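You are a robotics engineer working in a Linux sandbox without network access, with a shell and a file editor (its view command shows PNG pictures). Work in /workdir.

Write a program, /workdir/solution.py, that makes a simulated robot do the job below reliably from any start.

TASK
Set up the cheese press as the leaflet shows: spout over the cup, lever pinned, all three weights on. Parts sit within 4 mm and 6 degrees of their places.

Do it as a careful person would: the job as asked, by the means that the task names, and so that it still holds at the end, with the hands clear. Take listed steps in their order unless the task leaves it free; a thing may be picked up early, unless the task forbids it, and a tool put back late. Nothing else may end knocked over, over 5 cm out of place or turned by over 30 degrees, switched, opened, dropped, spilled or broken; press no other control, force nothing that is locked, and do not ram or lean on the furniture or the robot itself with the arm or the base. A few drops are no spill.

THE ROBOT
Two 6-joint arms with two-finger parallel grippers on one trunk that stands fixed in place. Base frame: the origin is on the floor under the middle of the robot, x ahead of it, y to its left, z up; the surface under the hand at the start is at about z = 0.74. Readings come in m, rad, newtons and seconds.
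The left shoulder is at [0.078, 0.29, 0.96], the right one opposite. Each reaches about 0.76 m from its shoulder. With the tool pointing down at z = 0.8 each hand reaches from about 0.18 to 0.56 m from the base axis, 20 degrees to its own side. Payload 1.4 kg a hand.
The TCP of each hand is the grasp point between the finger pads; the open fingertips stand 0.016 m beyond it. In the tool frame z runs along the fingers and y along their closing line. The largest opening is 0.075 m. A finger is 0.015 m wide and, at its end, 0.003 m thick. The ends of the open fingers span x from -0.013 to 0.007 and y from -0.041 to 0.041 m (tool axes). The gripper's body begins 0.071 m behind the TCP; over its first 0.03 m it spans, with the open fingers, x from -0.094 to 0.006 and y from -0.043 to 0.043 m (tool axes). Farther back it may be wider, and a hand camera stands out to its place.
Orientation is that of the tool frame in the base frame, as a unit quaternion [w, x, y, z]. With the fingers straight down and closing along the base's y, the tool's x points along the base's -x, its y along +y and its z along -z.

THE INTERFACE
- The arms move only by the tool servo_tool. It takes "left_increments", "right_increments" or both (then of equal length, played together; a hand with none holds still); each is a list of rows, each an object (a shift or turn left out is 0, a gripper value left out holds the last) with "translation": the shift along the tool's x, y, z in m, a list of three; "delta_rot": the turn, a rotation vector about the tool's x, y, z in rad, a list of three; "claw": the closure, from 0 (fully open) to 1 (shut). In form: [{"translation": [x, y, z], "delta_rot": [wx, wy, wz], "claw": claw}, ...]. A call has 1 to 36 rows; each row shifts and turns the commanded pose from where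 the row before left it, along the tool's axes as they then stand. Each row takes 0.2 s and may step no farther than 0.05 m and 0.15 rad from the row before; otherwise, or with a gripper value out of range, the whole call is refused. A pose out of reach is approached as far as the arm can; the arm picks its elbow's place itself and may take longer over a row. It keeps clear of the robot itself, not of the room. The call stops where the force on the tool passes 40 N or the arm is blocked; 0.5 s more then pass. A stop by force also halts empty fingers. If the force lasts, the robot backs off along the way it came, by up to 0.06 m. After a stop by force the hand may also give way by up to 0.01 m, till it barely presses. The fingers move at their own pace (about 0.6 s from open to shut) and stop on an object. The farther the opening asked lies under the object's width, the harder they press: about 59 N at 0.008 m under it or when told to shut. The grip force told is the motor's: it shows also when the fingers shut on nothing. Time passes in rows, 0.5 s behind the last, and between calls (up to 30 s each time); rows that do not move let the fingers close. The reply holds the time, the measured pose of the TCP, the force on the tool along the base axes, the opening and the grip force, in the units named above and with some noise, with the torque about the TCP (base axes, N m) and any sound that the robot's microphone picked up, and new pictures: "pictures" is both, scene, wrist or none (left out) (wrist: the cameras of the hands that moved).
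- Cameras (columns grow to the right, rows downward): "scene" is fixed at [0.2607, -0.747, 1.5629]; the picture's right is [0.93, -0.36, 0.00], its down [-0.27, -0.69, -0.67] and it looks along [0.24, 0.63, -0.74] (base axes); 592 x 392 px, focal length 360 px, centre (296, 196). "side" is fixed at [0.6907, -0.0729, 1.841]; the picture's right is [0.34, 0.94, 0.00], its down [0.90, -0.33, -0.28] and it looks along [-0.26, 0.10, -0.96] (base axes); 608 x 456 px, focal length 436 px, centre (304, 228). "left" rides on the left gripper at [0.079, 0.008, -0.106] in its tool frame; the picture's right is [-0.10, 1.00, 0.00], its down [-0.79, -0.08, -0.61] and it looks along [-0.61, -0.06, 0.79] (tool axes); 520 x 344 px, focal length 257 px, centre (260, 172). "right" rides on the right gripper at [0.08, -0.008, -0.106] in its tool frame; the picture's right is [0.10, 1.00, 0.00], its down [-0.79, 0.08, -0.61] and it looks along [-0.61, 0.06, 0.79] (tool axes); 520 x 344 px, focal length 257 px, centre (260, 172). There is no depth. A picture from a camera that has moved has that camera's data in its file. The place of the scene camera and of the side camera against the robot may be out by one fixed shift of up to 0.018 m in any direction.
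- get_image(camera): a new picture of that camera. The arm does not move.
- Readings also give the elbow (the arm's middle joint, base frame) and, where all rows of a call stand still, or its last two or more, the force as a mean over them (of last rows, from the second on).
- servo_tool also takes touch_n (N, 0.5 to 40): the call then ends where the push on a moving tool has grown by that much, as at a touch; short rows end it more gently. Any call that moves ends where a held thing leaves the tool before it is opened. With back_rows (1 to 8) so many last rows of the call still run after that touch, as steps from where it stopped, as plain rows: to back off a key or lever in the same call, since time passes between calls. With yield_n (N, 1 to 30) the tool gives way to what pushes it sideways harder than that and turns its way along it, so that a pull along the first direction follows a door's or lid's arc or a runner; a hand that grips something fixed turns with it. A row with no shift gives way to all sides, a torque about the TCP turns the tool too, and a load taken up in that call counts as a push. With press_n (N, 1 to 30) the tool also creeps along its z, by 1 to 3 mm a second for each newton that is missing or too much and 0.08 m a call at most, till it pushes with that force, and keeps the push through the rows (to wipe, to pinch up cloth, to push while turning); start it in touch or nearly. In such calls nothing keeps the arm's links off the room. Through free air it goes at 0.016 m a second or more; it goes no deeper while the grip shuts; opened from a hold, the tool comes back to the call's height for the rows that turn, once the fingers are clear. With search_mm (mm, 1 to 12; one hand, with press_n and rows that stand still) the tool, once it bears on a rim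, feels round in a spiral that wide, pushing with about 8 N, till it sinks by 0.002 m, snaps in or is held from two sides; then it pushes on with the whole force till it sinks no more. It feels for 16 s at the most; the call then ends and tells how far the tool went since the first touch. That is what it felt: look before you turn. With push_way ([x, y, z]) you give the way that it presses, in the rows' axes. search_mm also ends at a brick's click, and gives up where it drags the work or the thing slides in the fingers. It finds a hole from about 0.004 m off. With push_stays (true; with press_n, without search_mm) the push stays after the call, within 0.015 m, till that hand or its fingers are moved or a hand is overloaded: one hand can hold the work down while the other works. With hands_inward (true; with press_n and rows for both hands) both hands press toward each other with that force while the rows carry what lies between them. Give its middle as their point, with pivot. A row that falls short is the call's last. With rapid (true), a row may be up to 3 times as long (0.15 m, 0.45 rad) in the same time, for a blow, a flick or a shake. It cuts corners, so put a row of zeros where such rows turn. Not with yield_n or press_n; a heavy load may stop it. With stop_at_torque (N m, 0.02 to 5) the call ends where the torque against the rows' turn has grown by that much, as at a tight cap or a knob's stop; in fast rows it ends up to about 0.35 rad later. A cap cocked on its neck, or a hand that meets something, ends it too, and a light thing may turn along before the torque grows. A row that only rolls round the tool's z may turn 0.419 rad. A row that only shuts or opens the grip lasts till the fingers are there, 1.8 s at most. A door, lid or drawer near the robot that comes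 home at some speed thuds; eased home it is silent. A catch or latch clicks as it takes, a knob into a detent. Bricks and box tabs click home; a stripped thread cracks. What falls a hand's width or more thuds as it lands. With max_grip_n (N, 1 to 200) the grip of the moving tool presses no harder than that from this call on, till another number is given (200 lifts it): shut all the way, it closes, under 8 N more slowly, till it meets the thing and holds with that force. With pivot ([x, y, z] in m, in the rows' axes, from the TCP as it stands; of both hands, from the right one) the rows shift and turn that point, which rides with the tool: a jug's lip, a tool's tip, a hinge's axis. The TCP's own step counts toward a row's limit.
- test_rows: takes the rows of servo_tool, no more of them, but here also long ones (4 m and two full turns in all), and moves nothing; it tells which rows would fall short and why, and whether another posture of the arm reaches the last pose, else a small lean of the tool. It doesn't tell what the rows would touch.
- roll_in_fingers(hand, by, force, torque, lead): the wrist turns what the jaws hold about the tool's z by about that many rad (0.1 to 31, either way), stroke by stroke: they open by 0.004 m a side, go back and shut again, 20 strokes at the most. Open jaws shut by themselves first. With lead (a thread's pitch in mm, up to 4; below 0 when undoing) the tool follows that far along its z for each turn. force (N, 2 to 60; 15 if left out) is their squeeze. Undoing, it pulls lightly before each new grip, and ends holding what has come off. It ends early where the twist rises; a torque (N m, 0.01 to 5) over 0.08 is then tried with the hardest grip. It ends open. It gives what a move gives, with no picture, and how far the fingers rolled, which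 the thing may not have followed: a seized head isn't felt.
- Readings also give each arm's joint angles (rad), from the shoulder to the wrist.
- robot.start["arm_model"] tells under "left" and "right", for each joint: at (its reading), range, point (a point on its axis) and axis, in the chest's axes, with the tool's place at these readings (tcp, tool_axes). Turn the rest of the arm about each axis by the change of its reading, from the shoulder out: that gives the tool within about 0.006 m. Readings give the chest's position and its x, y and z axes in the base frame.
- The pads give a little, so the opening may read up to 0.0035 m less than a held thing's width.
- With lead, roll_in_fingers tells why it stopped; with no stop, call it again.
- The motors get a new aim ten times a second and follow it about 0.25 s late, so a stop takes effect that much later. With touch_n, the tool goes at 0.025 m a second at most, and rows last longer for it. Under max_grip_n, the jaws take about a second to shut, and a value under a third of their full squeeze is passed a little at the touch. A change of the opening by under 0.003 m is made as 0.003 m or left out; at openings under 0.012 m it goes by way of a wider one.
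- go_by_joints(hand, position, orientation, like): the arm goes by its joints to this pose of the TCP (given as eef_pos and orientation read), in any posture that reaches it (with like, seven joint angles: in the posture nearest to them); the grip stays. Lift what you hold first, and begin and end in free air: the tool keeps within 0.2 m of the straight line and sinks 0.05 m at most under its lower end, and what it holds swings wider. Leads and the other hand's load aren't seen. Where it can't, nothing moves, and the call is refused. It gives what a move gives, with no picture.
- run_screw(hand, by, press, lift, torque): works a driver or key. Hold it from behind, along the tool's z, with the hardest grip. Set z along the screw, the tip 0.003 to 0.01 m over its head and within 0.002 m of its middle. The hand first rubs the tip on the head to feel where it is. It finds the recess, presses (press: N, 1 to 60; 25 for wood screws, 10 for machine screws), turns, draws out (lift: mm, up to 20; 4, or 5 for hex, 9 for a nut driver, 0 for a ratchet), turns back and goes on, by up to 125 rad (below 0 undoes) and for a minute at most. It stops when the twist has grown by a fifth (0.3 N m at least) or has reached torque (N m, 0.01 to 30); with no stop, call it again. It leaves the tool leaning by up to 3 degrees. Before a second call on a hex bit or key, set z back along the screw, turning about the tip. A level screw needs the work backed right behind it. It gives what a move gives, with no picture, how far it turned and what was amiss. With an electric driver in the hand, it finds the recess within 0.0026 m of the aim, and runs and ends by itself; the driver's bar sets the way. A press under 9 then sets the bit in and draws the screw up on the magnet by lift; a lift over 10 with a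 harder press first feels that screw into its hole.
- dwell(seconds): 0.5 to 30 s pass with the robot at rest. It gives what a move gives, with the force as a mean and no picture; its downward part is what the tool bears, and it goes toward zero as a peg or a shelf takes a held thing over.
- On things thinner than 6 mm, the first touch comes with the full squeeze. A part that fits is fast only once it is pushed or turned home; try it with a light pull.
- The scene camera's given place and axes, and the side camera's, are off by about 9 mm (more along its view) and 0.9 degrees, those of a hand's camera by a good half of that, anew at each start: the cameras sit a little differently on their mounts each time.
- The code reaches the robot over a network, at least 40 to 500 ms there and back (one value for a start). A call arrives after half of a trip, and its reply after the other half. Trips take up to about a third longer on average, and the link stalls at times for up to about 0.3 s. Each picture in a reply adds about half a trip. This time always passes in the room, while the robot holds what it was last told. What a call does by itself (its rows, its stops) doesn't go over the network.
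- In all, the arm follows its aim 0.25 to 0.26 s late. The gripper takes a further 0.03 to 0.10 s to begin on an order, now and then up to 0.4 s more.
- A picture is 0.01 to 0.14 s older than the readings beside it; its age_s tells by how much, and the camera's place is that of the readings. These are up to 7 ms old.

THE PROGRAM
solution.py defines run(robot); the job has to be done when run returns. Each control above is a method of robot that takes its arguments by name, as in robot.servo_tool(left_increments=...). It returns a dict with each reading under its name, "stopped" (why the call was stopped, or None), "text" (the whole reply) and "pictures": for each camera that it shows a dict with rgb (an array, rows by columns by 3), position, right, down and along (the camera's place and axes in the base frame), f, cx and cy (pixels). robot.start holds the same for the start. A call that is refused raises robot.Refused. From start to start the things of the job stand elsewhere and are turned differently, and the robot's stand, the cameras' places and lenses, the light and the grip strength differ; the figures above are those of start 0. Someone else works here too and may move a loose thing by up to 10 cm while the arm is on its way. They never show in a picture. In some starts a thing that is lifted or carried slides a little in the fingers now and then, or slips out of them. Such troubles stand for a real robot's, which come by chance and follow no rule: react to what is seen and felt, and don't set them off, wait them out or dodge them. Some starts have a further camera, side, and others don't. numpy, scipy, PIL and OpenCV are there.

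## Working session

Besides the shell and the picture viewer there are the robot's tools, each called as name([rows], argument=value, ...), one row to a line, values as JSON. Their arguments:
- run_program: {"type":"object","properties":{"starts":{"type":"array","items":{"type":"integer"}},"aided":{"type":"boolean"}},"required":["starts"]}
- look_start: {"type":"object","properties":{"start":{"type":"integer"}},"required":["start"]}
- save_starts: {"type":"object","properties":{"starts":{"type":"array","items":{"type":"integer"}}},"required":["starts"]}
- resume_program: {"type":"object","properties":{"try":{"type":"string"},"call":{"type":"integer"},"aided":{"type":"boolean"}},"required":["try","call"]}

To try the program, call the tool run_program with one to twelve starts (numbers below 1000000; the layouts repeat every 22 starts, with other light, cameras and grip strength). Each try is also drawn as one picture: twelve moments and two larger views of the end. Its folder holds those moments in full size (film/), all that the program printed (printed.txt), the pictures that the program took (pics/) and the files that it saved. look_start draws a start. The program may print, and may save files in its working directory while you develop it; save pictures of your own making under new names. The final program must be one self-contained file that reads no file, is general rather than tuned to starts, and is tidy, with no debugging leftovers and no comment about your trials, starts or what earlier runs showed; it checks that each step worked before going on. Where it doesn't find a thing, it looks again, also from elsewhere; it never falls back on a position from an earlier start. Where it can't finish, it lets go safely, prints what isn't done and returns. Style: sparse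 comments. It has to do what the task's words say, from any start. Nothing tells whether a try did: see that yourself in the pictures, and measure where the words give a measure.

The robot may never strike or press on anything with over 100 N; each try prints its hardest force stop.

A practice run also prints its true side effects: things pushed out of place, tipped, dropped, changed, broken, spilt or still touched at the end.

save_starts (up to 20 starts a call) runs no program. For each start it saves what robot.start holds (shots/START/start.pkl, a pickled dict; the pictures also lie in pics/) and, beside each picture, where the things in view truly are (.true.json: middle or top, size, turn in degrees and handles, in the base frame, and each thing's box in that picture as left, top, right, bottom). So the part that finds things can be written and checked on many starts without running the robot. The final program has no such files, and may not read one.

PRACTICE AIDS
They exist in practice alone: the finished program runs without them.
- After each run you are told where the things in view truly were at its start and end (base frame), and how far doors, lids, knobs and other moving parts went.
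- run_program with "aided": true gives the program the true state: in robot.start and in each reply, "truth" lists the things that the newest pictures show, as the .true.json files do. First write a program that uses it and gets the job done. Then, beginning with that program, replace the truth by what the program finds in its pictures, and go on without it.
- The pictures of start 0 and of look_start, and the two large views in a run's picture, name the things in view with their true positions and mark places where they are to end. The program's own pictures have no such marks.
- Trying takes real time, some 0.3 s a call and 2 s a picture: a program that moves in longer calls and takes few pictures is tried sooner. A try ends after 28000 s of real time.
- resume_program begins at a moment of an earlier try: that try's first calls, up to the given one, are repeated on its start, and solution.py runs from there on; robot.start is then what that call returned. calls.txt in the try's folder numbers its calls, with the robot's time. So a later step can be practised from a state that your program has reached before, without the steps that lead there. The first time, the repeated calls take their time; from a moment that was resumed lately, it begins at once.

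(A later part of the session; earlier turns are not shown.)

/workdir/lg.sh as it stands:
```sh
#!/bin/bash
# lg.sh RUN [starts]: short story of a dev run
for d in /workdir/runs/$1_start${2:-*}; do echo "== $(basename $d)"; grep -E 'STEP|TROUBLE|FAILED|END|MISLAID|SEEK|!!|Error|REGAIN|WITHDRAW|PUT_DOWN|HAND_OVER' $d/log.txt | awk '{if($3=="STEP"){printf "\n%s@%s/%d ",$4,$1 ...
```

run_program(starts=[219,220,221,222,223,224,225,226,227,228], aided=false)

```text
start 219: the program ran to its end; ended at 920 s after 531 calls; force stops 0; side effects: none; picture: runs/024_start219/film.png
truly, at the start (base frame, m): cheese press base middle [0.509, 0.016, 0.844], turned -92.0 degrees; whey cup middle [0.32, 0.136, 0.757], turned -129.0 degrees; drip pan middle [0.335, 0.344, 0.75], turned 52.0 degrees; curd mold middle [0.641, 0.301, 0.77], turned 155.0 degrees; follower middle [0.297, -0.06, 0.757], turned 4.0 degrees; guide post middle [0.594, -0.196, 0.831], turned 111.0 degrees; cross bar middle [0.357, -0.319, 0.749], turned -88.0 degrees; plunger middle [0.574, -0.396, 0.78], turned -175.0 degrees; press lever middle [0.437, -0.378, 0.75], turned -86.0 degrees; pivot pin middle [0.377, -0.161, 0.749], turned -106.0 degrees; weight spindle middle [0.358, -0.488, 0.78], turned 79.0 degrees; iron weight middle [0.277, -0.225, 0.748], turned -15.0 degrees; iron weight middle [0.26, -0.367, 0.748], turned 173.0 degrees; iron weight middle [0.243, -0.514, 0.748], turned -91.0 degrees
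truly, at the end (base frame, m): cheese press base middle [0.509, 0.016, 0.844], turned -92.0 degrees; whey cup middle [0.428, 0.017, 0.763], turned 170.0 degrees; drip pan middle [0.521, 0.016, 0.798], turned -92.0 degrees; curd mold middle [0.54, 0.014, 0.822], turned 122.0 degrees; follower middle [0.542, 0.014, 0.847], turned 45.0 degrees; guide post middle [0.539, -0.076, 0.857], turned 88.0 degrees; cross bar middle [0.541, 0.014, 0.889], turned 89.0 degrees; plunger middle [0.541, 0.014, 0.903], turned -91.0 degrees; press lever middle [0.54, -0.04, 0.925], turned -91.0 degrees; pivot pin middle [0.534, 0.105, 0.928], turned -91.0 degrees; weight spindle middle [0.536, -0.186, 0.954], turned 88.0 degrees; iron weight middle [0.536, -0.187, 0.942], turned -77.0 degrees; iron weight middle [0.536, -0.186, 0.958], turned -67.0 degrees; iron weight middle [0.537, -0.187, 0.973], turned -76.0 degrees
The press is set up.

start 220: the program ran to its end; ended at 847 s after 496 calls; force stops 0; side effects: none; picture: runs/024_start220/film.png
truly, at the start (base frame, m): cheese press base middle [0.456, 0.08, 0.844], turned -93.0 degrees; whey cup middle [0.269, 0.141, 0.757], turned 34.0 degrees; drip pan middle [0.362, 0.351, 0.75], turned -96.0 degrees; curd mold middle [0.565, 0.394, 0.77], turned -19.0 degrees; follower middle [0.263, -0.025, 0.757], turned -35.0 degrees; guide post middle [0.659, -0.431, 0.831], turned -35.0 degrees; cross bar middle [0.355, -0.249, 0.749], turned -84.0 degrees; plunger middle [0.581, -0.417, 0.78], turned 13.0 degrees; press lever middle [0.431, -0.242, 0.75], turned -86.0 degrees; pivot pin middle [0.259, 0.057, 0.749], turned -86.0 degrees; weight spindle middle [0.568, -0.108, 0.78], turned 150.0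 degrees; iron weight middle [0.252, -0.152, 0.748], turned -16.0 degrees; iron weight middle [0.267, -0.25, 0.748], turned -92.0 degrees; iron weight middle [0.281, -0.43, 0.748], turned -65.0 degrees
truly, at the end (base frame, m): cheese press base middle [0.456, 0.08, 0.844], turned -93.0 degrees; whey cup middle [0.374, 0.085, 0.763], turned 92.0 degrees; drip pan middle [0.468, 0.079, 0.798], turned -93.0 degrees; curd mold middle [0.487, 0.079, 0.822], turned -62.0 degrees; follower middle [0.488, 0.079, 0.847], turned -7.0 degrees; guide post middle [0.483, -0.012, 0.857], turned 87.0 degrees; cross bar middle [0.488, 0.078, 0.889], turned -93.0 degrees; plunger middle [0.488, 0.079, 0.903], turned 87.0 degrees; press lever middle [0.485, 0.022, 0.925], turned -93.0 degrees; pivot pin middle [0.484, 0.167, 0.928], turned -93.0 degrees; weight spindle middle [0.478, -0.124, 0.953], turned 124.0 degrees; iron weight middle [0.478, -0.123, 0.942], turned -89.0 degrees; iron weight middle [0.478, -0.124, 0.958], turned -137.0 degrees; iron weight middle [0.478, -0.126, 0.973], turned 72.0 degrees
The press is set up.

start 221: the program ran to its end; ended at 939 s after 518 calls; force stops 0; side effects: none; picture: runs/024_start221/film.png
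truly, at the start (base frame, m): cheese press base middle [0.533, 0.123, 0.844], turned -86.0 degrees; whey cup middle [0.333, 0.263, 0.757], turned -60.0 degrees; drip pan middle [0.362, 0.412, 0.75], turned 162.0 degrees; curd mold middle [0.515, 0.338, 0.77], turned 10.0 degrees; follower middle [0.319, 0.055, 0.757], turned 102.0 degrees; guide post middle [0.662, -0.091, 0.831], turned -5.0 degrees; cross bar middle [0.413, -0.184, 0.749], turned -90.0 degrees; plunger middle [0.308, -0.302, 0.78], turned -169.0 degrees; press lever middle [0.491, -0.217, 0.75], turned -86.0 degrees; pivot pin middle [0.531, 0.437, 0.749], turned -59.0 degrees; weight spindle middle [0.392, -0.374, 0.78], turned 156.0 degrees; iron weight middle [0.313, -0.216, 0.748], turned 26.0 degrees; iron weight middle [0.68, -0.241, 0.748], turned 10.0 degrees; iron weight middle [0.305, -0.417, 0.748], turned 84.0 degrees
truly, at the end (base frame, m): cheese press base middle [0.533, 0.123, 0.844], turned -86.0 degrees; whey cup middle [0.45, 0.118, 0.763], turned -48.0 degrees; drip pan middle [0.544, 0.123, 0.798], turned -87.0 degrees; curd mold middle [0.564, 0.123, 0.822], turned -24.0 degrees; follower middle [0.566, 0.123, 0.847], turned 123.0 degrees; guide post middle [0.571, 0.035, 0.857], turned 94.0 degrees; cross bar middle [0.564, 0.126, 0.889], turned -86.0 degrees; plunger middle [0.564, 0.126, 0.903], turned -86.0 degrees; press lever middle [0.568, 0.07, 0.925], turned -86.0 degrees; pivot pin middle [0.549, 0.214, 0.928], turned -86.0 degrees; weight spindle middle [0.58, -0.076, 0.954], turned -131.0 degrees; iron weight middle [0.581, -0.075, 0.942], turned -11.0 degrees; iron weight middle [0.581, -0.076, 0.973], turned -40.0 degrees; iron weight middle [0.581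, -0.076, 0.958], turned -151.0 degrees
The press is set up.

start 222: the program ran to its end; ended at 909 s after 276 calls; force stops 0; side effects: none; picture: runs/024_start222/film.png
truly, at the start (base frame, m): cheese press base middle [0.574, 0.016, 0.844], turned -91.0 degrees; whey cup middle [0.708, 0.315, 0.757], turned 113.0 degrees; drip pan middle [0.413, 0.308, 0.75], turned -80.0 degrees; curd mold middle [0.568, 0.238, 0.77], turned 179.0 degrees; follower middle [0.382, -0.109, 0.757], turned 16.0 degrees; guide post middle [0.626, -0.17, 0.831], turned -78.0 degrees; cross bar middle [0.467, -0.324, 0.749], turned 99.0 degrees; plunger middle [0.743, -0.345, 0.78], turned 108.0 degrees; press lever middle [0.558, -0.309, 0.75], turned -88.0 degrees; pivot pin middle [0.373, 0.146, 0.749], turned -159.0 degrees; weight spindle middle [0.618, -0.247, 0.79], turned -13.0 degrees; iron weight middle [0.365, -0.274, 0.748], turned -40.0 degrees; iron weight middle [0.497, -0.54, 0.748], turned 95.0 degrees; iron weight middle [0.375, -0.536, 0.748], turned 99.0 degrees
truly, at the end (base frame, m): cheese press base middle [0.573, 0.016, 0.844], turned -91.0 degrees; whey cup middle [0.494, 0.016, 0.763], turned 103.0 degrees; drip pan middle [0.583, 0.017, 0.798], turned -94.0 degrees; curd mold middle [0.539, 0.214, 0.77], turned -176.0 degrees; follower middle [0.382, -0.109, 0.757], turned 16.0 degrees; guide post middle [0.626, -0.17, 0.831], turned -78.0 degrees; cross bar middle [0.467, -0.324, 0.749], turned 99.0 degrees; plunger middle [0.743, -0.345, 0.78], turned 108.0 degrees; press lever middle [0.558, -0.309, 0.75], turned -88.0 degrees; pivot pin middle [0.373, 0.146, 0.749], turned -159.0 degrees; weight spindle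 middle [0.618, -0.247, 0.79], turned -13.0 degrees; iron weight middle [0.365, -0.274, 0.748], turned -40.0 degrees; iron weight middle [0.497, -0.54, 0.748], turned 95.0 degrees; iron weight middle [0.375, -0.536, 0.748], turned 99.0 degrees
Stopped: pan: it is not to be found
Not done: pan, mold, follower, post, bar, plunger, lever, pin, spindle, weight 1, weight 2, weight 3

start 223: the program ran to its end; ended at 958 s after 491 calls; force stops 0; side effects: none; picture: runs/024_start223/film.png
truly, at the start (base frame, m): cheese press base middle [0.494, 0.16, 0.844], turned -90.0 degrees; whey cup middle [0.305, 0.264, 0.757], turned -96.0 degrees; drip pan middle [0.42, 0.449, 0.75], turned 159.0 degrees; curd mold middle [0.593, 0.442, 0.77], turned -89.0 degrees; follower middle [0.305, 0.013, 0.757], turned 44.0 degrees; guide post middle [0.656, 0.059, 0.831], turned -109.0 degrees; cross bar middle [0.41, -0.253, 0.749], turned 104.0 degrees; plunger middle [0.59, -0.032, 0.78], turned -86.0 degrees; press lever middle [0.49, -0.182, 0.75], turned -90.0 degrees; pivot pin middle [0.397, 0.225, 0.749], turned -107.0 degrees; weight spindle middle [0.688, -0.246, 0.78], turned -78.0 degrees; iron weight middle [0.307, 0.182, 0.748], turned 96.0 degrees; iron weight middle [0.29, -0.349, 0.748], turned 84.0 degrees; iron weight middle [0.558, -0.364, 0.748], turned 70.0 degrees
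truly, at the end (base frame, m): cheese press base middle [0.494, 0.16, 0.844], turned -90.0 degrees; whey cup middle [0.413, 0.162, 0.763], turned -144.0 degrees; drip pan middle [0.504, 0.16, 0.798], turned -90.0 degrees; curd mold middle [0.524, 0.16, 0.822], turned -115.0 degrees; follower middle [0.525, 0.161, 0.847], turned 77.0 degrees; guide post middle [0.525, 0.07, 0.857], turned -90.0 degrees; cross bar middle [0.525, 0.16, 0.889], turned 90.0 degrees; plunger middle [0.525, 0.161, 0.903], turned -90.0 degrees; press lever middle [0.525, 0.106, 0.925], turned -90.0 degrees; pivot pin middle [0.516, 0.25, 0.928], turned -90.0 degrees; weight spindle middle [0.527, -0.04, 0.954], turned -72.0 degrees; iron weight middle [0.527, -0.04, 0.973], turned 56.0 degrees; iron weight middle [0.527, -0.039, 0.942], turned -150.0 degrees; iron weight middle [0.527, -0.041, 0.958], turned 106.0 degrees
The press is set up.

start 224: the program ran to its end; ended at 1033 s after 481 calls; force stops 0; side effects: none; picture: runs/024_start224/film.png
truly, at the start (base frame, m): cheese press base middle [0.494, 0.06, 0.844], turned -90.0 degrees; whey cup middle [0.317, 0.127, 0.757], turned 168.0 degrees; drip pan middle [0.32, 0.298, 0.75], turned 2.0 degrees; curd mold middle [0.463, 0.286, 0.77], turned 108.0 degrees; follower middle [0.335, -0.007, 0.757], turned -105.0 degrees; guide post middle [0.682, 0.037, 0.831], turned -74.0 degrees; cross bar middle [0.434, -0.289, 0.749], turned 89.0 degrees; plunger middle [0.633, -0.421, 0.78], turned -51.0 degrees; press lever middle [0.52, -0.277, 0.75], turned -90.0 degrees; pivot pin middle [0.45, 0.448, 0.749], turned 54.0 degrees; weight spindle middle [0.681, -0.331, 0.754], turned -84.0 degrees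; iron weight middle [0.327, -0.165, 0.748], turned -131.0 degrees; iron weight middle [0.343, -0.272, 0.748], turned 136.0 degrees; iron weight middle [0.329, -0.489, 0.748], turned 66.0 degrees
truly, at the end (base frame, m): cheese press base middle [0.493, 0.061, 0.844], turned -90.0 degrees; whey cup middle [0.41, 0.06, 0.763], turned -139.0 degrees; drip pan middle [0.505, 0.061, 0.798], turned -89.0 degrees; curd mold middle [0.524, 0.062, 0.822], turned 88.0 degrees; follower middle [0.525, 0.064, 0.847], turned -102.0 degrees; guide post middle [0.525, -0.029, 0.857], turned -90.0 degrees; cross bar middle [0.525, 0.061, 0.889], turned 90.0 degrees; plunger middle [0.525, 0.061, 0.904], turned -90.0 degrees; press lever middle [0.525, 0.006, 0.927], turned -90.0 degrees; pivot pin middle [0.515, 0.151, 0.927], turned -90.0 degrees; weight spindle middle [0.576, -0.101, 0.754], turned -58.0 degrees; iron weight middle [0.327, -0.165, 0.748], turned -131.0 degrees; iron weight middle [0.343, -0.272, 0.748], turned 136.0 degrees; iron weight middle [0.329, -0.489, 0.748], turned 66.0 degrees
Stopped: spindle: no free way
Not done: spindle, weight 1, weight 2, weight 3

start 225: the program ran to its end; ended at 905 s after 497 calls; force stops 0; side effects: none; picture: runs/024_start225/film.png
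truly, at the start (base frame, m): cheese press base middle [0.46, -0.02, 0.844], turned -93.0 degrees; whey cup middle [0.289, 0.08, 0.757], turned -78.0 degrees; drip pan middle [0.35, 0.277, 0.75], turned -154.0 degrees; curd mold middle [0.577, 0.266, 0.77], turned -70.0 degrees; follower middle [0.274, -0.135, 0.757], turned 103.0 degrees; guide post middle [0.519, -0.533, 0.831], turned -108.0 degrees; cross bar middle [0.377, -0.379, 0.749], turned -96.0 degrees; plunger middle [0.614, 0.034, 0.78], turned 167.0 degrees; press lever middle [0.453, -0.362, 0.75], turned -85.0 degrees; pivot pin middle [0.221, 0.094, 0.749], turned 2.0 degrees; weight spindle middle [0.601, -0.228, 0.78], turned 77.0 degrees; iron weight middle [0.261, -0.305, 0.748], turned -103.0 degrees; iron weight middle [0.303, -0.557, 0.748], turned 45.0 degrees; iron weight middle [0.28, -0.419, 0.748], turned 113.0 degrees
truly, at the end (base frame, m): cheese press base middle [0.46, -0.02, 0.844], turned -93.0 degrees; whey cup middle [0.38, -0.015, 0.763], turned -107.0 degrees; drip pan middle [0.473, -0.022, 0.798], turned -93.0 degrees; curd mold middle [0.494, -0.022, 0.822], turned -109.0 degrees; follower middle [0.495, -0.022, 0.847], turned 140.0 degrees; guide post middle [0.487, -0.112, 0.857], turned -93.0 degrees; cross bar middle [0.492, -0.022, 0.889], turned 87.0 degrees; plunger middle [0.492, -0.022, 0.903], turned -93.0 degrees; press lever middle [0.489, -0.077, 0.925], turned -93.0 degrees; pivot pin middle [0.487, 0.068, 0.928], turned -93.0 degrees; weight spindle middle [0.482, -0.223, 0.954], turned 66.0 degrees; iron weight middle [0.482, -0.223, 0.958], turned -18.0 degrees; iron weight middle [0.482, -0.223, 0.973], turned 9.0 degrees; iron weight middle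 [0.482, -0.223, 0.942], turned -98.0 degrees
The press is set up.

start 226: the program ran to its end; ended at 1111 s after 528 calls; force stops 0; side effects: none; picture: runs/024_start226/film.png
truly, at the start (base frame, m): cheese press base middle [0.542, 0.053, 0.844], turned -89.0 degrees; whey cup middle [0.373, 0.258, 0.757], turned 64.0 degrees; drip pan middle [0.484, 0.474, 0.75], turned 96.0 degrees; curd mold middle [0.663, 0.382, 0.77], turned 55.0 degrees; follower middle [0.356, -0.038, 0.757], turned -24.0 degrees; guide post middle [0.71, 0.014, 0.831], turned 11.0 degrees; cross bar middle [0.477, -0.297, 0.749], turned -90.0 degrees; plunger middle [0.619, -0.376, 0.78], turned -120.0 degrees; press lever middle [0.567, -0.353, 0.75], turned -92.0 degrees; pivot pin middle [0.344, 0.109, 0.749], turned 102.0 degrees; weight spindle middle [0.666, -0.451, 0.78], turned -160.0 degrees; iron weight middle [0.536, -0.129, 0.748], turned 178.0 degrees; iron weight middle [0.381, -0.142, 0.748], turned 52.0 degrees; iron weight middle [0.39, -0.457, 0.748], turned 47.0 degrees
truly, at the end (base frame, m): cheese press base middle [0.542, 0.053, 0.844], turned -89.0 degrees; whey cup middle [0.461, 0.053, 0.763], turned 17.0 degrees; drip pan middle [0.554, 0.052, 0.798], turned -89.0 degrees; curd mold middle [0.574, 0.051, 0.822], turned 23.0 degrees; follower middle [0.575, 0.052, 0.847], turned -12.0 degrees; guide post middle [0.575, -0.036, 0.857], turned 91.0 degrees; cross bar middle [0.573, 0.054, 0.889], turned 91.0 degrees; plunger middle [0.573, 0.054, 0.903], turned -90.0 degrees; press lever middle [0.574, -0.001, 0.925], turned -89.0 degrees; pivot pin middle [0.562, 0.144, 0.928], turned -89.0 degrees; weight spindle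 middle [0.576, -0.146, 0.954], turned -124.0 degrees; iron weight middle [0.576, -0.146, 0.973], turned 147.0 degrees; iron weight middle [0.576, -0.147, 0.958], turned 80.0 degrees; iron weight middle [0.576, -0.146, 0.942], turned 142.0 degrees
The press is set up.

start 227: the program ran to its end; ended at 982 s after 549 calls; force stops 0; side effects: none; picture: runs/024_start227/film.png
truly, at the start (base frame, m): cheese press base middle [0.515, 0.125, 0.844], turned -90.0 degrees; whey cup middle [0.35, 0.233, 0.757], turned -83.0 degrees; drip pan middle [0.403, 0.428, 0.75], turned 136.0 degrees; curd mold middle [0.618, 0.423, 0.77], turned -24.0 degrees; follower middle [0.337, 0.01, 0.757], turned -70.0 degrees; guide post middle [0.681, -0.35, 0.831], turned -131.0 degrees; cross bar middle [0.415, -0.23, 0.749], turned -90.0 degrees; plunger middle [0.511, -0.07, 0.78], turned 85.0 degrees; press lever middle [0.518, -0.302, 0.75], turned 89.0 degrees; pivot pin middle [0.334, 0.121, 0.749], turned -95.0 degrees; weight spindle middle [0.68, -0.275, 0.754], turned 72.0 degrees; iron weight middle [0.34, -0.112, 0.748], turned -102.0 degrees; iron weight middle [0.346, -0.444, 0.748], turned 168.0 degrees; iron weight middle [0.315, -0.299, 0.748], turned -31.0 degrees
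truly, at the end (base frame, m): cheese press base middle [0.515, 0.125, 0.844], turned -90.0 degrees; whey cup middle [0.435, 0.124, 0.763], turned -75.0 degrees; drip pan middle [0.526, 0.124, 0.798], turned -90.0 degrees; curd mold middle [0.545, 0.125, 0.822], turned -59.0 degrees; follower middle [0.546, 0.126, 0.847], turned -16.0 degrees; guide post middle [0.546, 0.035, 0.857], turned -90.0 degrees; cross bar middle [0.547, 0.125, 0.889], turned -90.0 degrees; plunger middle [0.547, 0.126, 0.903], turned 90.0 degrees; press lever middle [0.547, 0.07, 0.925], turned -90.0 degrees; pivot pin middle [0.538, 0.215, 0.928], turned -91.0 degrees; weight spindle middle [0.547, -0.075, 0.954], turned 142.0 degrees; iron weight middle [0.547, -0.075, 0.958], turned -179.0 degrees; iron weight middle [0.546, -0.076, 0.942], turned -177.0 degrees; iron weight middle [0.547, -0.076, 0.973], turned -69.0 degrees
The press is set up.

start 228: the program ran to its end; ended at 893 s after 500 calls; force stops 0; side effects: none; picture: runs/024_start228/film.png
truly, at the start (base frame, m): cheese press base middle [0.468, 0.126, 0.844], turned -89.0 degrees; whey cup middle [0.233, 0.223, 0.757], turned -107.0 degrees; drip pan middle [0.299, 0.423, 0.75], turned 52.0 degrees; curd mold middle [0.68, 0.322, 0.77], turned 38.0 degrees; follower middle [0.243, 0.026, 0.757], turned -77.0 degrees; guide post middle [0.441, -0.378, 0.831], turned 158.0 degrees; cross bar middle [0.323, -0.221, 0.749], turned -94.0 degrees; plunger middle [0.566, -0.19, 0.78], turned 168.0 degrees; press lever middle [0.392, -0.214, 0.75], turned -91.0 degrees; pivot pin middle [0.534, 0.356, 0.749], turned -161.0 degrees; weight spindle middle [0.57, -0.12, 0.78], turned -116.0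 degrees; iron weight middle [0.23, -0.174, 0.748], turned -80.0 degrees; iron weight middle [0.211, -0.305, 0.748], turned 179.0 degrees; iron weight middle [0.303, -0.46, 0.748], turned -142.0 degrees
truly, at the end (base frame, m): cheese press base middle [0.468, 0.126, 0.844], turned -89.0 degrees; whey cup middle [0.388, 0.126, 0.763], turned 128.0 degrees; drip pan middle [0.481, 0.126, 0.798], turned -88.0 degrees; curd mold middle [0.501, 0.125, 0.822], turned 28.0 degrees; follower middle [0.501, 0.127, 0.847], turned -2.0 degrees; guide post middle [0.502, 0.037, 0.857], turned -89.0 degrees; cross bar middle [0.5, 0.127, 0.889], turned -88.0 degrees; plunger middle [0.5, 0.127, 0.903], turned 92.0 degrees; press lever middle [0.501, 0.071, 0.925], turned -89.0 degrees; pivot pin middle [0.488, 0.217, 0.928], turned -89.0 degrees; weight spindle middle [0.505, -0.075, 0.954], turned -170.0 degrees; iron weight middle [0.504, -0.076, 0.942], turned 32.0 degrees; iron weight middle [0.505, -0.074, 0.958], turned -30.0 degrees; iron weight middle [0.506, -0.075, 0.973], turned -128.0 degrees
The press is set up.
```

```bash
cd /workdir && W=900 ./lg.sh 024 222 && sed -n '/STEP pan/,$p' runs/024_start222/log.txt | cut -c1-170 | head -150
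```

```text
== 024_start222

cup@42/103 
pan@75/178 |101 MISLAID spindle|110 MISLAID base|110 MISLAID pan|110 MISLAID post|110 MISLAID rack|110 TROUBLE pan: it is not in its place|110 SEEK base|112 REGAIN base True [5.1s]|114 TROUBLE pan: it is not to be seen|114 SEEK pan|135 TROUBLE pan: it is not to be found|135 SEEK pan|155 TROUBLE pan: it is not to be found|155 SEEK pan|175 TROUBLE pan: it is not to be found|175 SEEK pan|195 TROUBLE pan: it is not to be found|195 SEEK pan|215 TROUBLE pan: it is not to be found|215 SEEK pan|235 TROUBLE pan: it is not to be found|235 SEEK pan|255 TROUBLE pan: it is not to be found|255 SEEK pan|275 TROUBLE pan: it is not to be found|275 FAILED pan|276 END cpu 390 mem 314

  75  178.6 STEP pan
  75  178.6   plan pan: fit cost 2.4 left (0.423 0.254 0.760) pitch 45 
  75  178.6   TAKE pan left
  76  184.3     travel left (0.423 0.252 0.816) pitch 45 
  77  184.3     look l bas:59 mol:72 pan:67 pos:89 cup:75 
  78  186.0       glide l off [-1.4 -1.7 -0.5  0.9  6.   0.4] lead [1.6 1.6 0.4] F [-0.2 -0.3  0.2] 
  79  186.0     look l bas:66 mol:70 pan:55 pos:79 cup:69 pin:66 
  80  187.7       glide l off [-0.1 -0.4 -0.4  2.8  1.8 -3. ] lead [1.7 2.  0.6] F [0.3 1.  0.6] 
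  81  188.9     grip left 0.0 -> 3.8 mm 58 N 
  82  190.8       glide l off [-0.7  0.4 -0.3 -2.4  7.3 -2.2] lead [2.  1.8 0.8] F [-0.6 -0.5 -3.4] 
  83  190.8     look l bas:59 mol:82 pan:56 pos:81 cup:80 pin:95 
  83  190.8   CHECKED 0.56 
  83  190.8   plan pan: fit cost 1.8 left (0.419 0.256 0.805) pitch 45 
  83  190.8   FIT pan left
  84  198.3     travel left (0.577 -0.034 0.829) pitch 43 
  85  198.3     look l bas:69 lea:80 pan:56 lev:86 rac:64 pos:74 
  86  199.9       glide l off [ 0.1 -1.6 -6.9  5.   7.  -4.4] lead [4.9 0.3 7. ] F [ 6.9 -4.8 -1.4] 
  87  200.8       glide l off [  1.6   0.2   4.4 -10.7  -7.7   0.3] lead [3.8 0.  4. ] F [-2.5  1.9 -1.4] 
  88  200.8     look l bas:67 lea:79 pan:62 lev:87 rac:61 pos:72 
  89  202.2       glide l off [ -2.1   5.3 -13.7  24.3  32.    6. ] lead [ 6.7 -2.8 13.4] F [ 1.9 -1.4 -1.4] 
  90  203.4       glide l off [  8.6  -3.9  21.1 -32.7 -48.6   6.6] lead [ 0.8  0.3 -1.1] F [-4.6  3.6 -1.5] 
  91  204.6       glide l off [-2.7  0.3 -4.3  4.9  3.2 -5.2] lead [ 2.9 -0.1  1.9] F [-5.5  3.6 -0.8] 
  92  205.6       glide l off [ 0.4 -2.5 -0.9 -0.4  5.4 -3.4] lead [2.2 0.8 2.5] F [ 3.3 -2.2  0. ] 
  93  206.6       glide l off [-2.7  0.8  0.4 -0.2  1.7 -0. ] lead [ 3.7 -1.   2.3] F [-7.   5.9 -1.7] 
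  94  208.1       glide l off [ 1.3 -1.6  1.9 -3.3 -6.  -1.8] lead [ 2.8 -0.5  1.3] F [-0.7  0.8 -1. ] 
  95  209.4       glide l off [  2.1  -1.6   4.   -5.4 -13.8   0.4] lead [ 1.8  0.5 -1. ] F [-5.3  3.6 -1. ] 
  96  210.8       shove F [array([-0.7, -0.4, -0.4])] 
  97  212.4       press (np.float64(2.0), False) gap -1.0 off [ 3.1 -3.6  0.5 -9.7 -3.8  1.3] F [ 0.5 -1.1 -1.5] 
  97  212.4     slide True gap -1.0 off [ 3.1 -3.6  0.5 -9.7 -3.8  1.3] F [ 0.5 -1.1 -1.5] 
  98  213.8       shove F [array([-0.3,  0. ,  0. ])] 
  99  215.2       press (1.5,) gap -0.1 off [ 3.3 -2.5  0.2 -6.4 -6.6 -2.5] F [ 1.  -2.  -2.1] 
 100  216.2       glide l off [  2.5  -0.9   3.8  -6.3 -11.4   1.8] lead [3.8 0.  4. ] F [-0.5 -0.2 -1.2] 
 101  216.2   MISLAID spindle
 101  216.2     look l bas:62 lea:82 pan:59 rac:56 pos:60 
 102  218.5       glide l off [  2.6  -1.8   1.7  -4.9 -12.7   0.2] lead [2.5 0.9 3.2] F [-2.9  1.5 -0.9] 
 102  218.5     slide True gap -0.3 off [  2.6  -1.8   0.   -4.9 -12.7   0.2] F [-2.9  1.5 -0.9] 
 103  219.7       shove F [array([ 6.4, -3.8, -2.1])] 
 104  221.0       press (1.5,) gap 0.9 off [ 3.4 -2.7  0.4 -9.  -5.   0. ] F [ 3.4 -1.5 -0.7] 
 105  222.0       glide l off [ 0.4 -0.1 -4.4  5.8  9.4  1.2] lead [3.8 0.  4. ] F [ 6.2 -3.9 -1.2] 
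 106  222.0     look l bas:50 lea:85 pan:61 rac:40 pos:48 
 106  222.0     enter True gap 0.3 off [ 4.1 -3.6  0.3 -2.5  7.6 -1. ] F [ 6.2 -3.9 -1.2] [1.8s]
 107  223.8       glide l off [  3.9  -1.7   3.8  -8.5 -18.1  -0.2] lead [3.8 0.  4. ] F [ 2.6 -2.5  0.9] 
 108  225.0     grip left 35.6 -> 35.3 mm 0 N 
 109  226.8       glide l off [ 18.2  -1.   29.5 -48.7 -91.3  15.9] lead [ -8.3   2.2 -16. ] F [-5.8  4.1  0.2] 
 110  226.8   MISLAID base
 110  226.8   MISLAID pan
 110  226.8   MISLAID post
 110  226.8   MISLAID rack
 110  226.8     look l bas?5 pan?12 
 110  226.8   LOOK_OVER pan
 110  226.8   misfit pan 10.8 mm 0.9 0.9 deg 
 110  226.8   TROUBLE pan: it is not in its place
 110  226.8   SEEK base
 111  232.5     travel left (0.482 0.117 0.991) pitch 31 
 112  232.5     look l lea:81 fol:55 cup:43 pin:50 
 112  232.5   REGAIN base True [5.1s]
 112  232.5   find pan True [748.3 177.5 786.2] tilt 95  0.77 [2.1s]
 112  232.5   find rack False [ 631.2 -308.6  752.6] tilt 0  0.06 
 112  232.5   find post False [ 626.  -165.4  830.6] tilt 0  0.11 [3.9s]
 112  232.5   find spindle False [ 604.3 -241.1  794.3] tilt 39  0.22 [2.3s]
 112  232.5   plan pan: handover cost 6.6 left (0.740 0.193 0.854) pitch 79 
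 112  232.5   TAKE pan left
 113  255.0     travel left (0.693 0.221 0.862) pitch 79 
 114  255.0     look l bas:65 lea:70 pan?30 
 114  255.0   TROUBLE pan: it is not to be seen
 114  255.0   SEEK pan
 116  264.3     travel left (0.599 0.272 1.019) pitch 42 
 117  264.3     look l bas:68 lea:75 mol:37 cup:51 
 117  264.3   find pan False [748.3 177.5 786.2] tilt 95  0.30 [2.4s]
 117  264.3   find rack False [ 631.2 -308.6  752.6] tilt 0  0.06 
 117  264.3   find post False [ 626.  -165.4  830.6] tilt 0  0.11 [2.0s]
 117  264.3   find spindle False [ 604.3 -241.1  794.3] tilt 39  0.22 [2.1s]
 118  277.8     travel left (0.536 0.189 1.031) pitch 32 
 119  277.8     look l bas:73 lea:64 mol:81 
 119  277.8   find pan False [748.3 177.5 786.2] tilt 95  0.30 [2.2s]
 119  277.8   find rack False [ 631.2 -308.6  752.6] tilt 0  0.06 
 119  277.8   find post False [ 626.  -165.3  830.6] tilt 0  0.11 [1.8s]
 119  277.8   find spindle False [ 604.3 -241.1  794.3] tilt 39  0.22 [2.0s]
 120  291.0     travel left (0.616 0.208 1.037) pitch 45 
 121  291.0     look l bas:62 lea:75 mol:76 cup:58 
 121  291.0   find pan False [748.3 177.5 786.2] tilt 95  0.30 [2.8s]
 121  291.0   find rack False [ 631.2 -308.5  752.6] tilt 0  0.06 
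 121  291.0   find post False [ 626.  -165.2  830.7] tilt 0  0.11 [3.5s]
 121  291.0   find spindle False [ 604.3 -241.1  794.3] tilt 39  0.22 [2.2s]
 122  303.2     travel left (0.563 0.254 0.991) pitch 32 
 123  303.2     look l bas:62 lea:75 mol:80 cup:56 
 123  303.2   find pan False [748.3 177.5 786.2] tilt 95  0.30 [3.3s]
 123  303.2   find rack False [ 631.2 -308.5  752.6] tilt 0  0.06 
 123  303.2   find post False [ 626.1 -165.2  830.7] tilt 0  0.11 [4.8s]
 123  303.2   find spindle False [ 604.3 -241.1  794.3] tilt 39  0.22 [2.5s]
 124  317.3     travel left (0.494 0.088 0.989) pitch 25 
 125  317.3     look l bas:67 lea:54 fol:66 cup:45 
 125  317.3   find pan False [748.3 177.5 786.2] tilt 95  0.30 [3.4s]
 125  317.3   find rack False [ 631.2 -308.5  752.6] tilt 0  0.06 
 125  317.3   find post True [ 626.2 -166.4  831. ] tilt 0  0.56 [5.0s]
 125  317.3   find spindle False [ 604.3 -241.1  794.3] tilt 39  0.22 [2.8s]
 126  332.8     travel left (0.598 0.237 1.009) pitch 38 
 127  332.8     look l bas:69 lea:74 mol:84 
 127  332.8   find pan False [748.3 177.5 786.2] tilt 95  0.30 [4.1s]
 127  332.8   find rack True [ 631.  -311.7  752.5] tilt 0  0.68 
 127  332.8   find spindle False [ 604.3 -241.1  794.3] tilt 39  0.22 [2.6s]
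 128  347.6     travel left (0.488 0.148 1.002) pitch 32 
 129  347.6     look l bas:66 lea:58 mol:80 
 129  347.6   find pan False [748.3 177.5 786.2] tilt 95  0.30 [3.7s]
 129  347.6   find spindle False [ 604.3 -241.1  794.3] tilt 39  0.22 [3.4s]
 130  357.5     travel left (0.546 0.155 0.994) pitch 28 
 131  357.5     look l bas:69 lea:71 mol:81 
 131  357.5   find pan False [748.3 177.5 786.2] tilt 95  0.30 [3.7s]
 131  357.5   find spindle False [ 604.3 -241.1  794.3] tilt 39  0.22 [3.0s]
 132  369.9     travel left (0.486 0.121 0.998) pitch 23 
 133  369.9     look l bas:67 lea:96 fol:73 pos:48 cup:39 pin:54 
 133  369.9   find pan False [748.3 177.5 786.2] tilt 95  0.30 [3.6s]
 133  369.9   find spindle False [ 604.3 -241.1  794.3] tilt 39  0.22 [3.2s]
 134  380.3     travel left (0.465 0.154 1.005) pitch 22 
 135  380.3     look l bas:66 mol:69 fol:72 pos:56 cup:42 
 135  380.3   find pan False [748.3 177.5 786.2] tilt 95  0.30 [3.5s]
 135  380.3   find spindle False [ 604.3 -241.1  794.3] tilt 39  0.22 [3.2s]
 135  380.3   TROUBLE pan: it is not to be found
 135  380.3   SEEK pan
 136  392.6     travel left (0.616 0.172 1.007) pitch 44 
 137  392.6     look l bas:73 lea:64 mol:80 
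 137  392.6   find pan False [748.3 177.5 786.2] tilt 95  0.30 [2.4s]
 137  392.6   find spindle True [ 621.6 -249.   780. ] tilt 0  0.82 [2.1s]
 138  400.6     travel left (0.542 0.185 0.993) pitch 26 
 139  400.6     look l bas:70 lea:66 mol:84 
 139  400.6   find pan False [748.3 177.5 786.2] tilt 95  0.30 [2.4s]
 140  407.6     travel left (0.445 0.150 0.989) pitch 19 
 141  407.6     look l bas:66 mol:71 fol:73 pos:56 cup:47 
 141  407.6   find pan False [748.3 177.5 786.2] tilt 95  0.30 [2.5s]
 142  413.8     travel left (0.497 0.198 1.003) pitch 27 
 143  413.8     look l bas:73 lea:68 mol:85 pos:38 cup:60 pin:59 
 143  413.8   find pan False [748.3 177.5 786.2] tilt 95  0.30 [3.0s]
 144  422.4     travel left (0.457 0.259 0.987) pitch 29 
 145  422.4     look l bas:68 mol:74 
 145  422.4   find pan False [748.3 177.5 786.2] tilt 95  0.30 [3.4s]
 146  431.7     travel left (0.604 0.251 1.006) pitch 31 
 147  431.7     look l bas:69 lea:64 mol:82 cup:49 pin:66 
 147  431.7   find pan False [748.3 177.5 786.2] tilt 95  0.30 [4.2s]
 148  440.1     travel left (0.465 0.127 0.991) pitch 22 
 149  440.1     look l bas:67 lea:76 mol:70 fol:73 pos:49 cup:41 
 149  440.1   find pan False [748.3 177.5 786.2] tilt 95  0.30 [3.7s]
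 150  447.4     travel left (0.563 0.209 1.009) pitch 33 
 151  447.4     look l bas:66 lea:75 mol:85 pos:39 cup:55 pin:49 
 151  447.4   find pan False [748.3 177.5 786.2] tilt 95  0.30 [3.8s]
 152  456.8     travel left (0.510 0.211 0.985) pitch 25 
 153  456.8     look l bas:69 lea:52 mol:75 
 153  456.8   find pan False [748.3 177.5 786.2] tilt 95  0.30 [4.1s]
 154  462.8     travel left (0.470 0.209 1.006) pitch 20 
 155  462.8     look l bas:68 lea:64 mol:80 
 155  462.8   find pan False [748.3 177.5 786.2] tilt 95  0.30 [3.9s]
```

```bash
cd /workdir && sed -n '/STEP spindle$/,$p' runs/024_start224/log.txt | cut -c1-170 | head -170
```

```text
 439  905.9 STEP spindle
 439  905.9   plan spindle: relay cost 5.5 right (0.657 -0.337 0.763) pitch 45 [1.7s]
 440  913.6     travel left (0.293 0.414 1.028) pitch 6 
 440  913.6   TAKE spindle right
 441  921.1     travel right (0.619 -0.334 0.800) pitch 45 
 442  921.1     look r lea:81 rac:87 spi:90 
 443  923.7       glide r off [ 0.  -0.2 -0.3 -4.5  1.9  4. ] lead [-0.7  1.   1.1] F [-6.   0.1  2.4] 
 444  923.7     look r lea:75 rac:85 spi:93 
 445  926.0       glide r off [-1.7  0.  -0.7  1.2  1.9  0.1] lead [0.4 1.1 1.4] F [-1.5  0.8  0.4] 
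 446  927.3       glide r off [ 0.7 -0.   0.1  1.1 -1.9  0.2] lead [-0.1  1.1  1.3] F [-2.5  0.  -0.4] 
 447  929.4     grip right 0.0 -> 38.6 mm 60 N 
 448  931.7       glide r off [-0.8 -0.6 -2.8 -1.8  4.9 -6.4] lead [0.3 1.5 2.7] F [ 0.8  0.2 -1.2] 
 449  931.7     look r bas?0 lea:61 rac:95 spi:92 
 449  931.7   plan spindle: relay cost 2.6 right (0.657 -0.338 0.805) pitch 44 [1.6s]
 449  931.7   PUT_DOWN spindle right
 451  946.0     travel right (0.329 0.264 0.793) pitch 43 
 452  946.0     look r bas:79 spi:93 
 453  948.3       glide r off [-1.5  0.4  0.2  2.1  1.1  3.2] lead [2.6 3.2 4.2] F [-1.5 -6.3  1.7] 
 454  950.2       glide r off [ 0.1  2.9  5.1  9.2 -4.4  3.5] lead [2.6 3.2 4.2] F [-1.6 -2.7  0.9] 
 455  951.5       glide r off [ 0.2  0.1  0.6  0.4 -0.7  0.6] lead [2.6 3.2 4.2] F [ 0.3 -0.6  0.7] 
 456  953.1     grip right 70.6 -> 70.5 mm 0 N 
 457  955.2       glide r off [-0.2  0.5 -1.9  1.  -0.9  1.9] lead [1.5 3.5 5.5] F [ 0.5  1.2 -1.5] 
 458  955.2     look r bas:78 spi:89 
 458  955.2   plan spindle: fit cost 0.6 left (0.345 0.291 0.764) pitch 16 
 460  966.5     travel right (0.291 -0.445 1.031) pitch 11 
 460  966.5   TAKE spindle left
 461  971.1     travel left (0.352 0.305 0.816) pitch 16 
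 462  971.1     look l bas:83 spi:57 
 463  973.7       glide l off [ 0.4  0.4  0.2 -0.4  0.6 -1.4] lead [-1.   0.5 -0.4] F [-0.6  0.5  1.4] 
 464  973.7     look l bas:75 spi:70 
 465  976.0       glide l off [-0.2 -0.1  0.1  2.   3.2  1.3] lead [-0.8  0.6 -0.5] F [-1.  -0.1  0.7] 
 466  977.5     grip left 0.0 -> 7.8 mm 60 N 
 467  979.7       glide l off [-0.4 -0.4  0.7  0.  -5.4  1.2] lead [-0.7  0.7 -1. ] F [-0.3 -0.4 -0.9] 
 468  979.7     look l bas:72 spi:72 
 468  979.7   plan spindle: fit cost 0.2 left (0.343 0.290 0.809) pitch 16 
 468  979.7   FIT spindle left
 470  991.9     travel left (0.519 -0.142 0.990) pitch 88 
 471  991.9     look l bas?0 lev:97 spi:62 
 472  998.4     travel right (0.523 -0.220 0.901) pitch 57 
 473  999.7       glide l off [ 0.7  0.4 -0.1  1.5 -4.2  4.7] lead [-0.7 -0.1  3. ] F [ 0.3  0.2 -0.2] 
 474  999.7     look l bas?0 lev:94 spi:68 
 475  999.7     look r bas:90 lea:95 lev:82 rac:76 spi:81 
 476 1003.6    !! servo_tool {'stopped': 'stopped in row 4 (left hand): the arm was blocked; the commanded pose is now the measured one'}
 476 1003.6   WITHDRAW spindle gap 21.8
 477 1005.7       glide l off [-2.8 -1.7 -0.2  1.5 -0.8 -3.2] lead [0.7 0.3 0.1] F [-2.2  3.1 -0.6] 
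 477 1005.7     slide True gap 26.8 off [-2.8 -1.7 -0.   1.5 -0.8 -3.2] F [-2.2  3.1 -0.6] 
 478 1007.8    !! servo_tool {'stopped': 'stopped in row 3 (left hand): the arm was blocked; the commanded pose is now the measured one'}
 479 1009.6    !! servo_tool {'stopped': 'stopped in row 2 (left hand): the arm was blocked; the commanded pose is now the measured one'}
 479 1009.6   TROUBLE spindle: stopped in row 2 (left hand): the arm was blocked; the commanded pose is now the measured one
 479 1009.6   plan spindle: fit cost 0.3 left (0.516 -0.139 0.985) pitch 88 
 480 1015.3     travel right (0.290 -0.446 1.031) pitch 11 
 480 1015.3   FIT spindle left
 480 1015.3   TROUBLE spindle: no free way
 480 1015.3   plan spindle: fit cost 0.3 left (0.516 -0.139 0.985) pitch 88 
 480 1015.3   FIT spindle left
 480 1015.3   TROUBLE spindle: no free way
 480 1015.3   plan spindle: relay cost 2.2 left (0.516 -0.139 0.985) pitch 88 
 480 1015.3   PUT_DOWN spindle left
 480 1015.3   TROUBLE spindle: no free way
 480 1015.3   plan spindle: relay cost 2.2 left (0.516 -0.139 0.985) pitch 88 
 480 1015.3   PUT_DOWN spindle left
 480 1015.3   TROUBLE spindle: no free way
 480 1015.3   plan spindle: relay cost 2.2 left (0.516 -0.139 0.985) pitch 88 
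 480 1015.3   PUT_DOWN spindle left
 480 1015.3   TROUBLE spindle: no free way
 480 1015.3   plan spindle: relay cost 2.2 left (0.516 -0.139 0.985) pitch 88 
 480 1015.3   PUT_DOWN spindle left
 480 1015.3   TROUBLE spindle: no free way
 480 1015.3   plan spindle: relay cost 2.2 left (0.516 -0.139 0.985) pitch 88 
 480 1015.3   PUT_DOWN spindle left
 480 1015.3   TROUBLE spindle: no free way
 480 1015.3   plan spindle: relay cost 2.2 left (0.516 -0.139 0.985) pitch 88 
 480 1015.3   PUT_DOWN spindle left
 480 1015.3   TROUBLE spindle: no free way
 480 1015.3   plan spindle: relay cost 2.2 left (0.516 -0.139 0.985) pitch 88 
 480 1015.3   PUT_DOWN spindle left
 480 1015.3   TROUBLE spindle: no free way
 480 1015.3 FAILED spindle
 480 1015.3 STEP spindle(aside)
 480 1015.3   plan spindle: relay cost 2.2 left (0.516 -0.139 0.985) pitch 88 
 480 1015.3   PUT_DOWN spindle left
 480 1015.3   TROUBLE spindle: no free way
 480 1015.3   plan spindle: relay cost 2.2 left (0.516 -0.139 0.985) pitch 88 
 480 1015.3   PUT_DOWN spindle left
 480 1015.3   TROUBLE spindle: no free way
 480 1015.3   plan spindle: relay cost 2.2 left (0.516 -0.139 0.985) pitch 88 
 480 1015.3   PUT_DOWN spindle left
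 480 1015.3   TROUBLE spindle: no free way
 480 1015.3   plan spindle: relay cost 2.2 left (0.516 -0.139 0.985) pitch 88 
 480 1015.3   PUT_DOWN spindle left
 480 1015.3   TROUBLE spindle: no free way
 480 1015.3   plan spindle: relay cost 2.2 left (0.516 -0.139 0.985) pitch 88 
 480 1015.3   PUT_DOWN spindle left
 480 1015.3   TROUBLE spindle: no free way
 480 1015.3   plan spindle: relay cost 2.2 left (0.516 -0.139 0.985) pitch 88 
 480 1015.3   PUT_DOWN spindle left
 480 1015.3   TROUBLE spindle: no free way
 480 1015.3   plan spindle: relay cost 2.2 left (0.516 -0.139 0.985) pitch 88 
 480 1015.3   PUT_DOWN spindle left
 480 1015.3   TROUBLE spindle: no free way
 480 1015.3   plan spindle: relay cost 2.2 left (0.516 -0.139 0.985) pitch 88 
 480 1015.3   PUT_DOWN spindle left
 480 1015.3   TROUBLE spindle: no free way
 480 1015.3   plan spindle: relay cost 2.2 left (0.516 -0.139 0.985) pitch 88 
 480 1015.3   PUT_DOWN spindle left
 480 1015.3   TROUBLE spindle: no free way
 480 1015.3   plan spindle: relay cost 2.2 left (0.516 -0.139 0.985) pitch 88 
 480 1015.3   PUT_DOWN spindle left
 480 1015.3   TROUBLE spindle: no free way
 480 1015.3 FAILED spindle
 481 1032.9    !! servo_tool {'heard': 'thud'}
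 481 1032.9     travel left (0.294 0.415 1.023) pitch 7 
 481 1032.9 END cpu 100 mem 286
```

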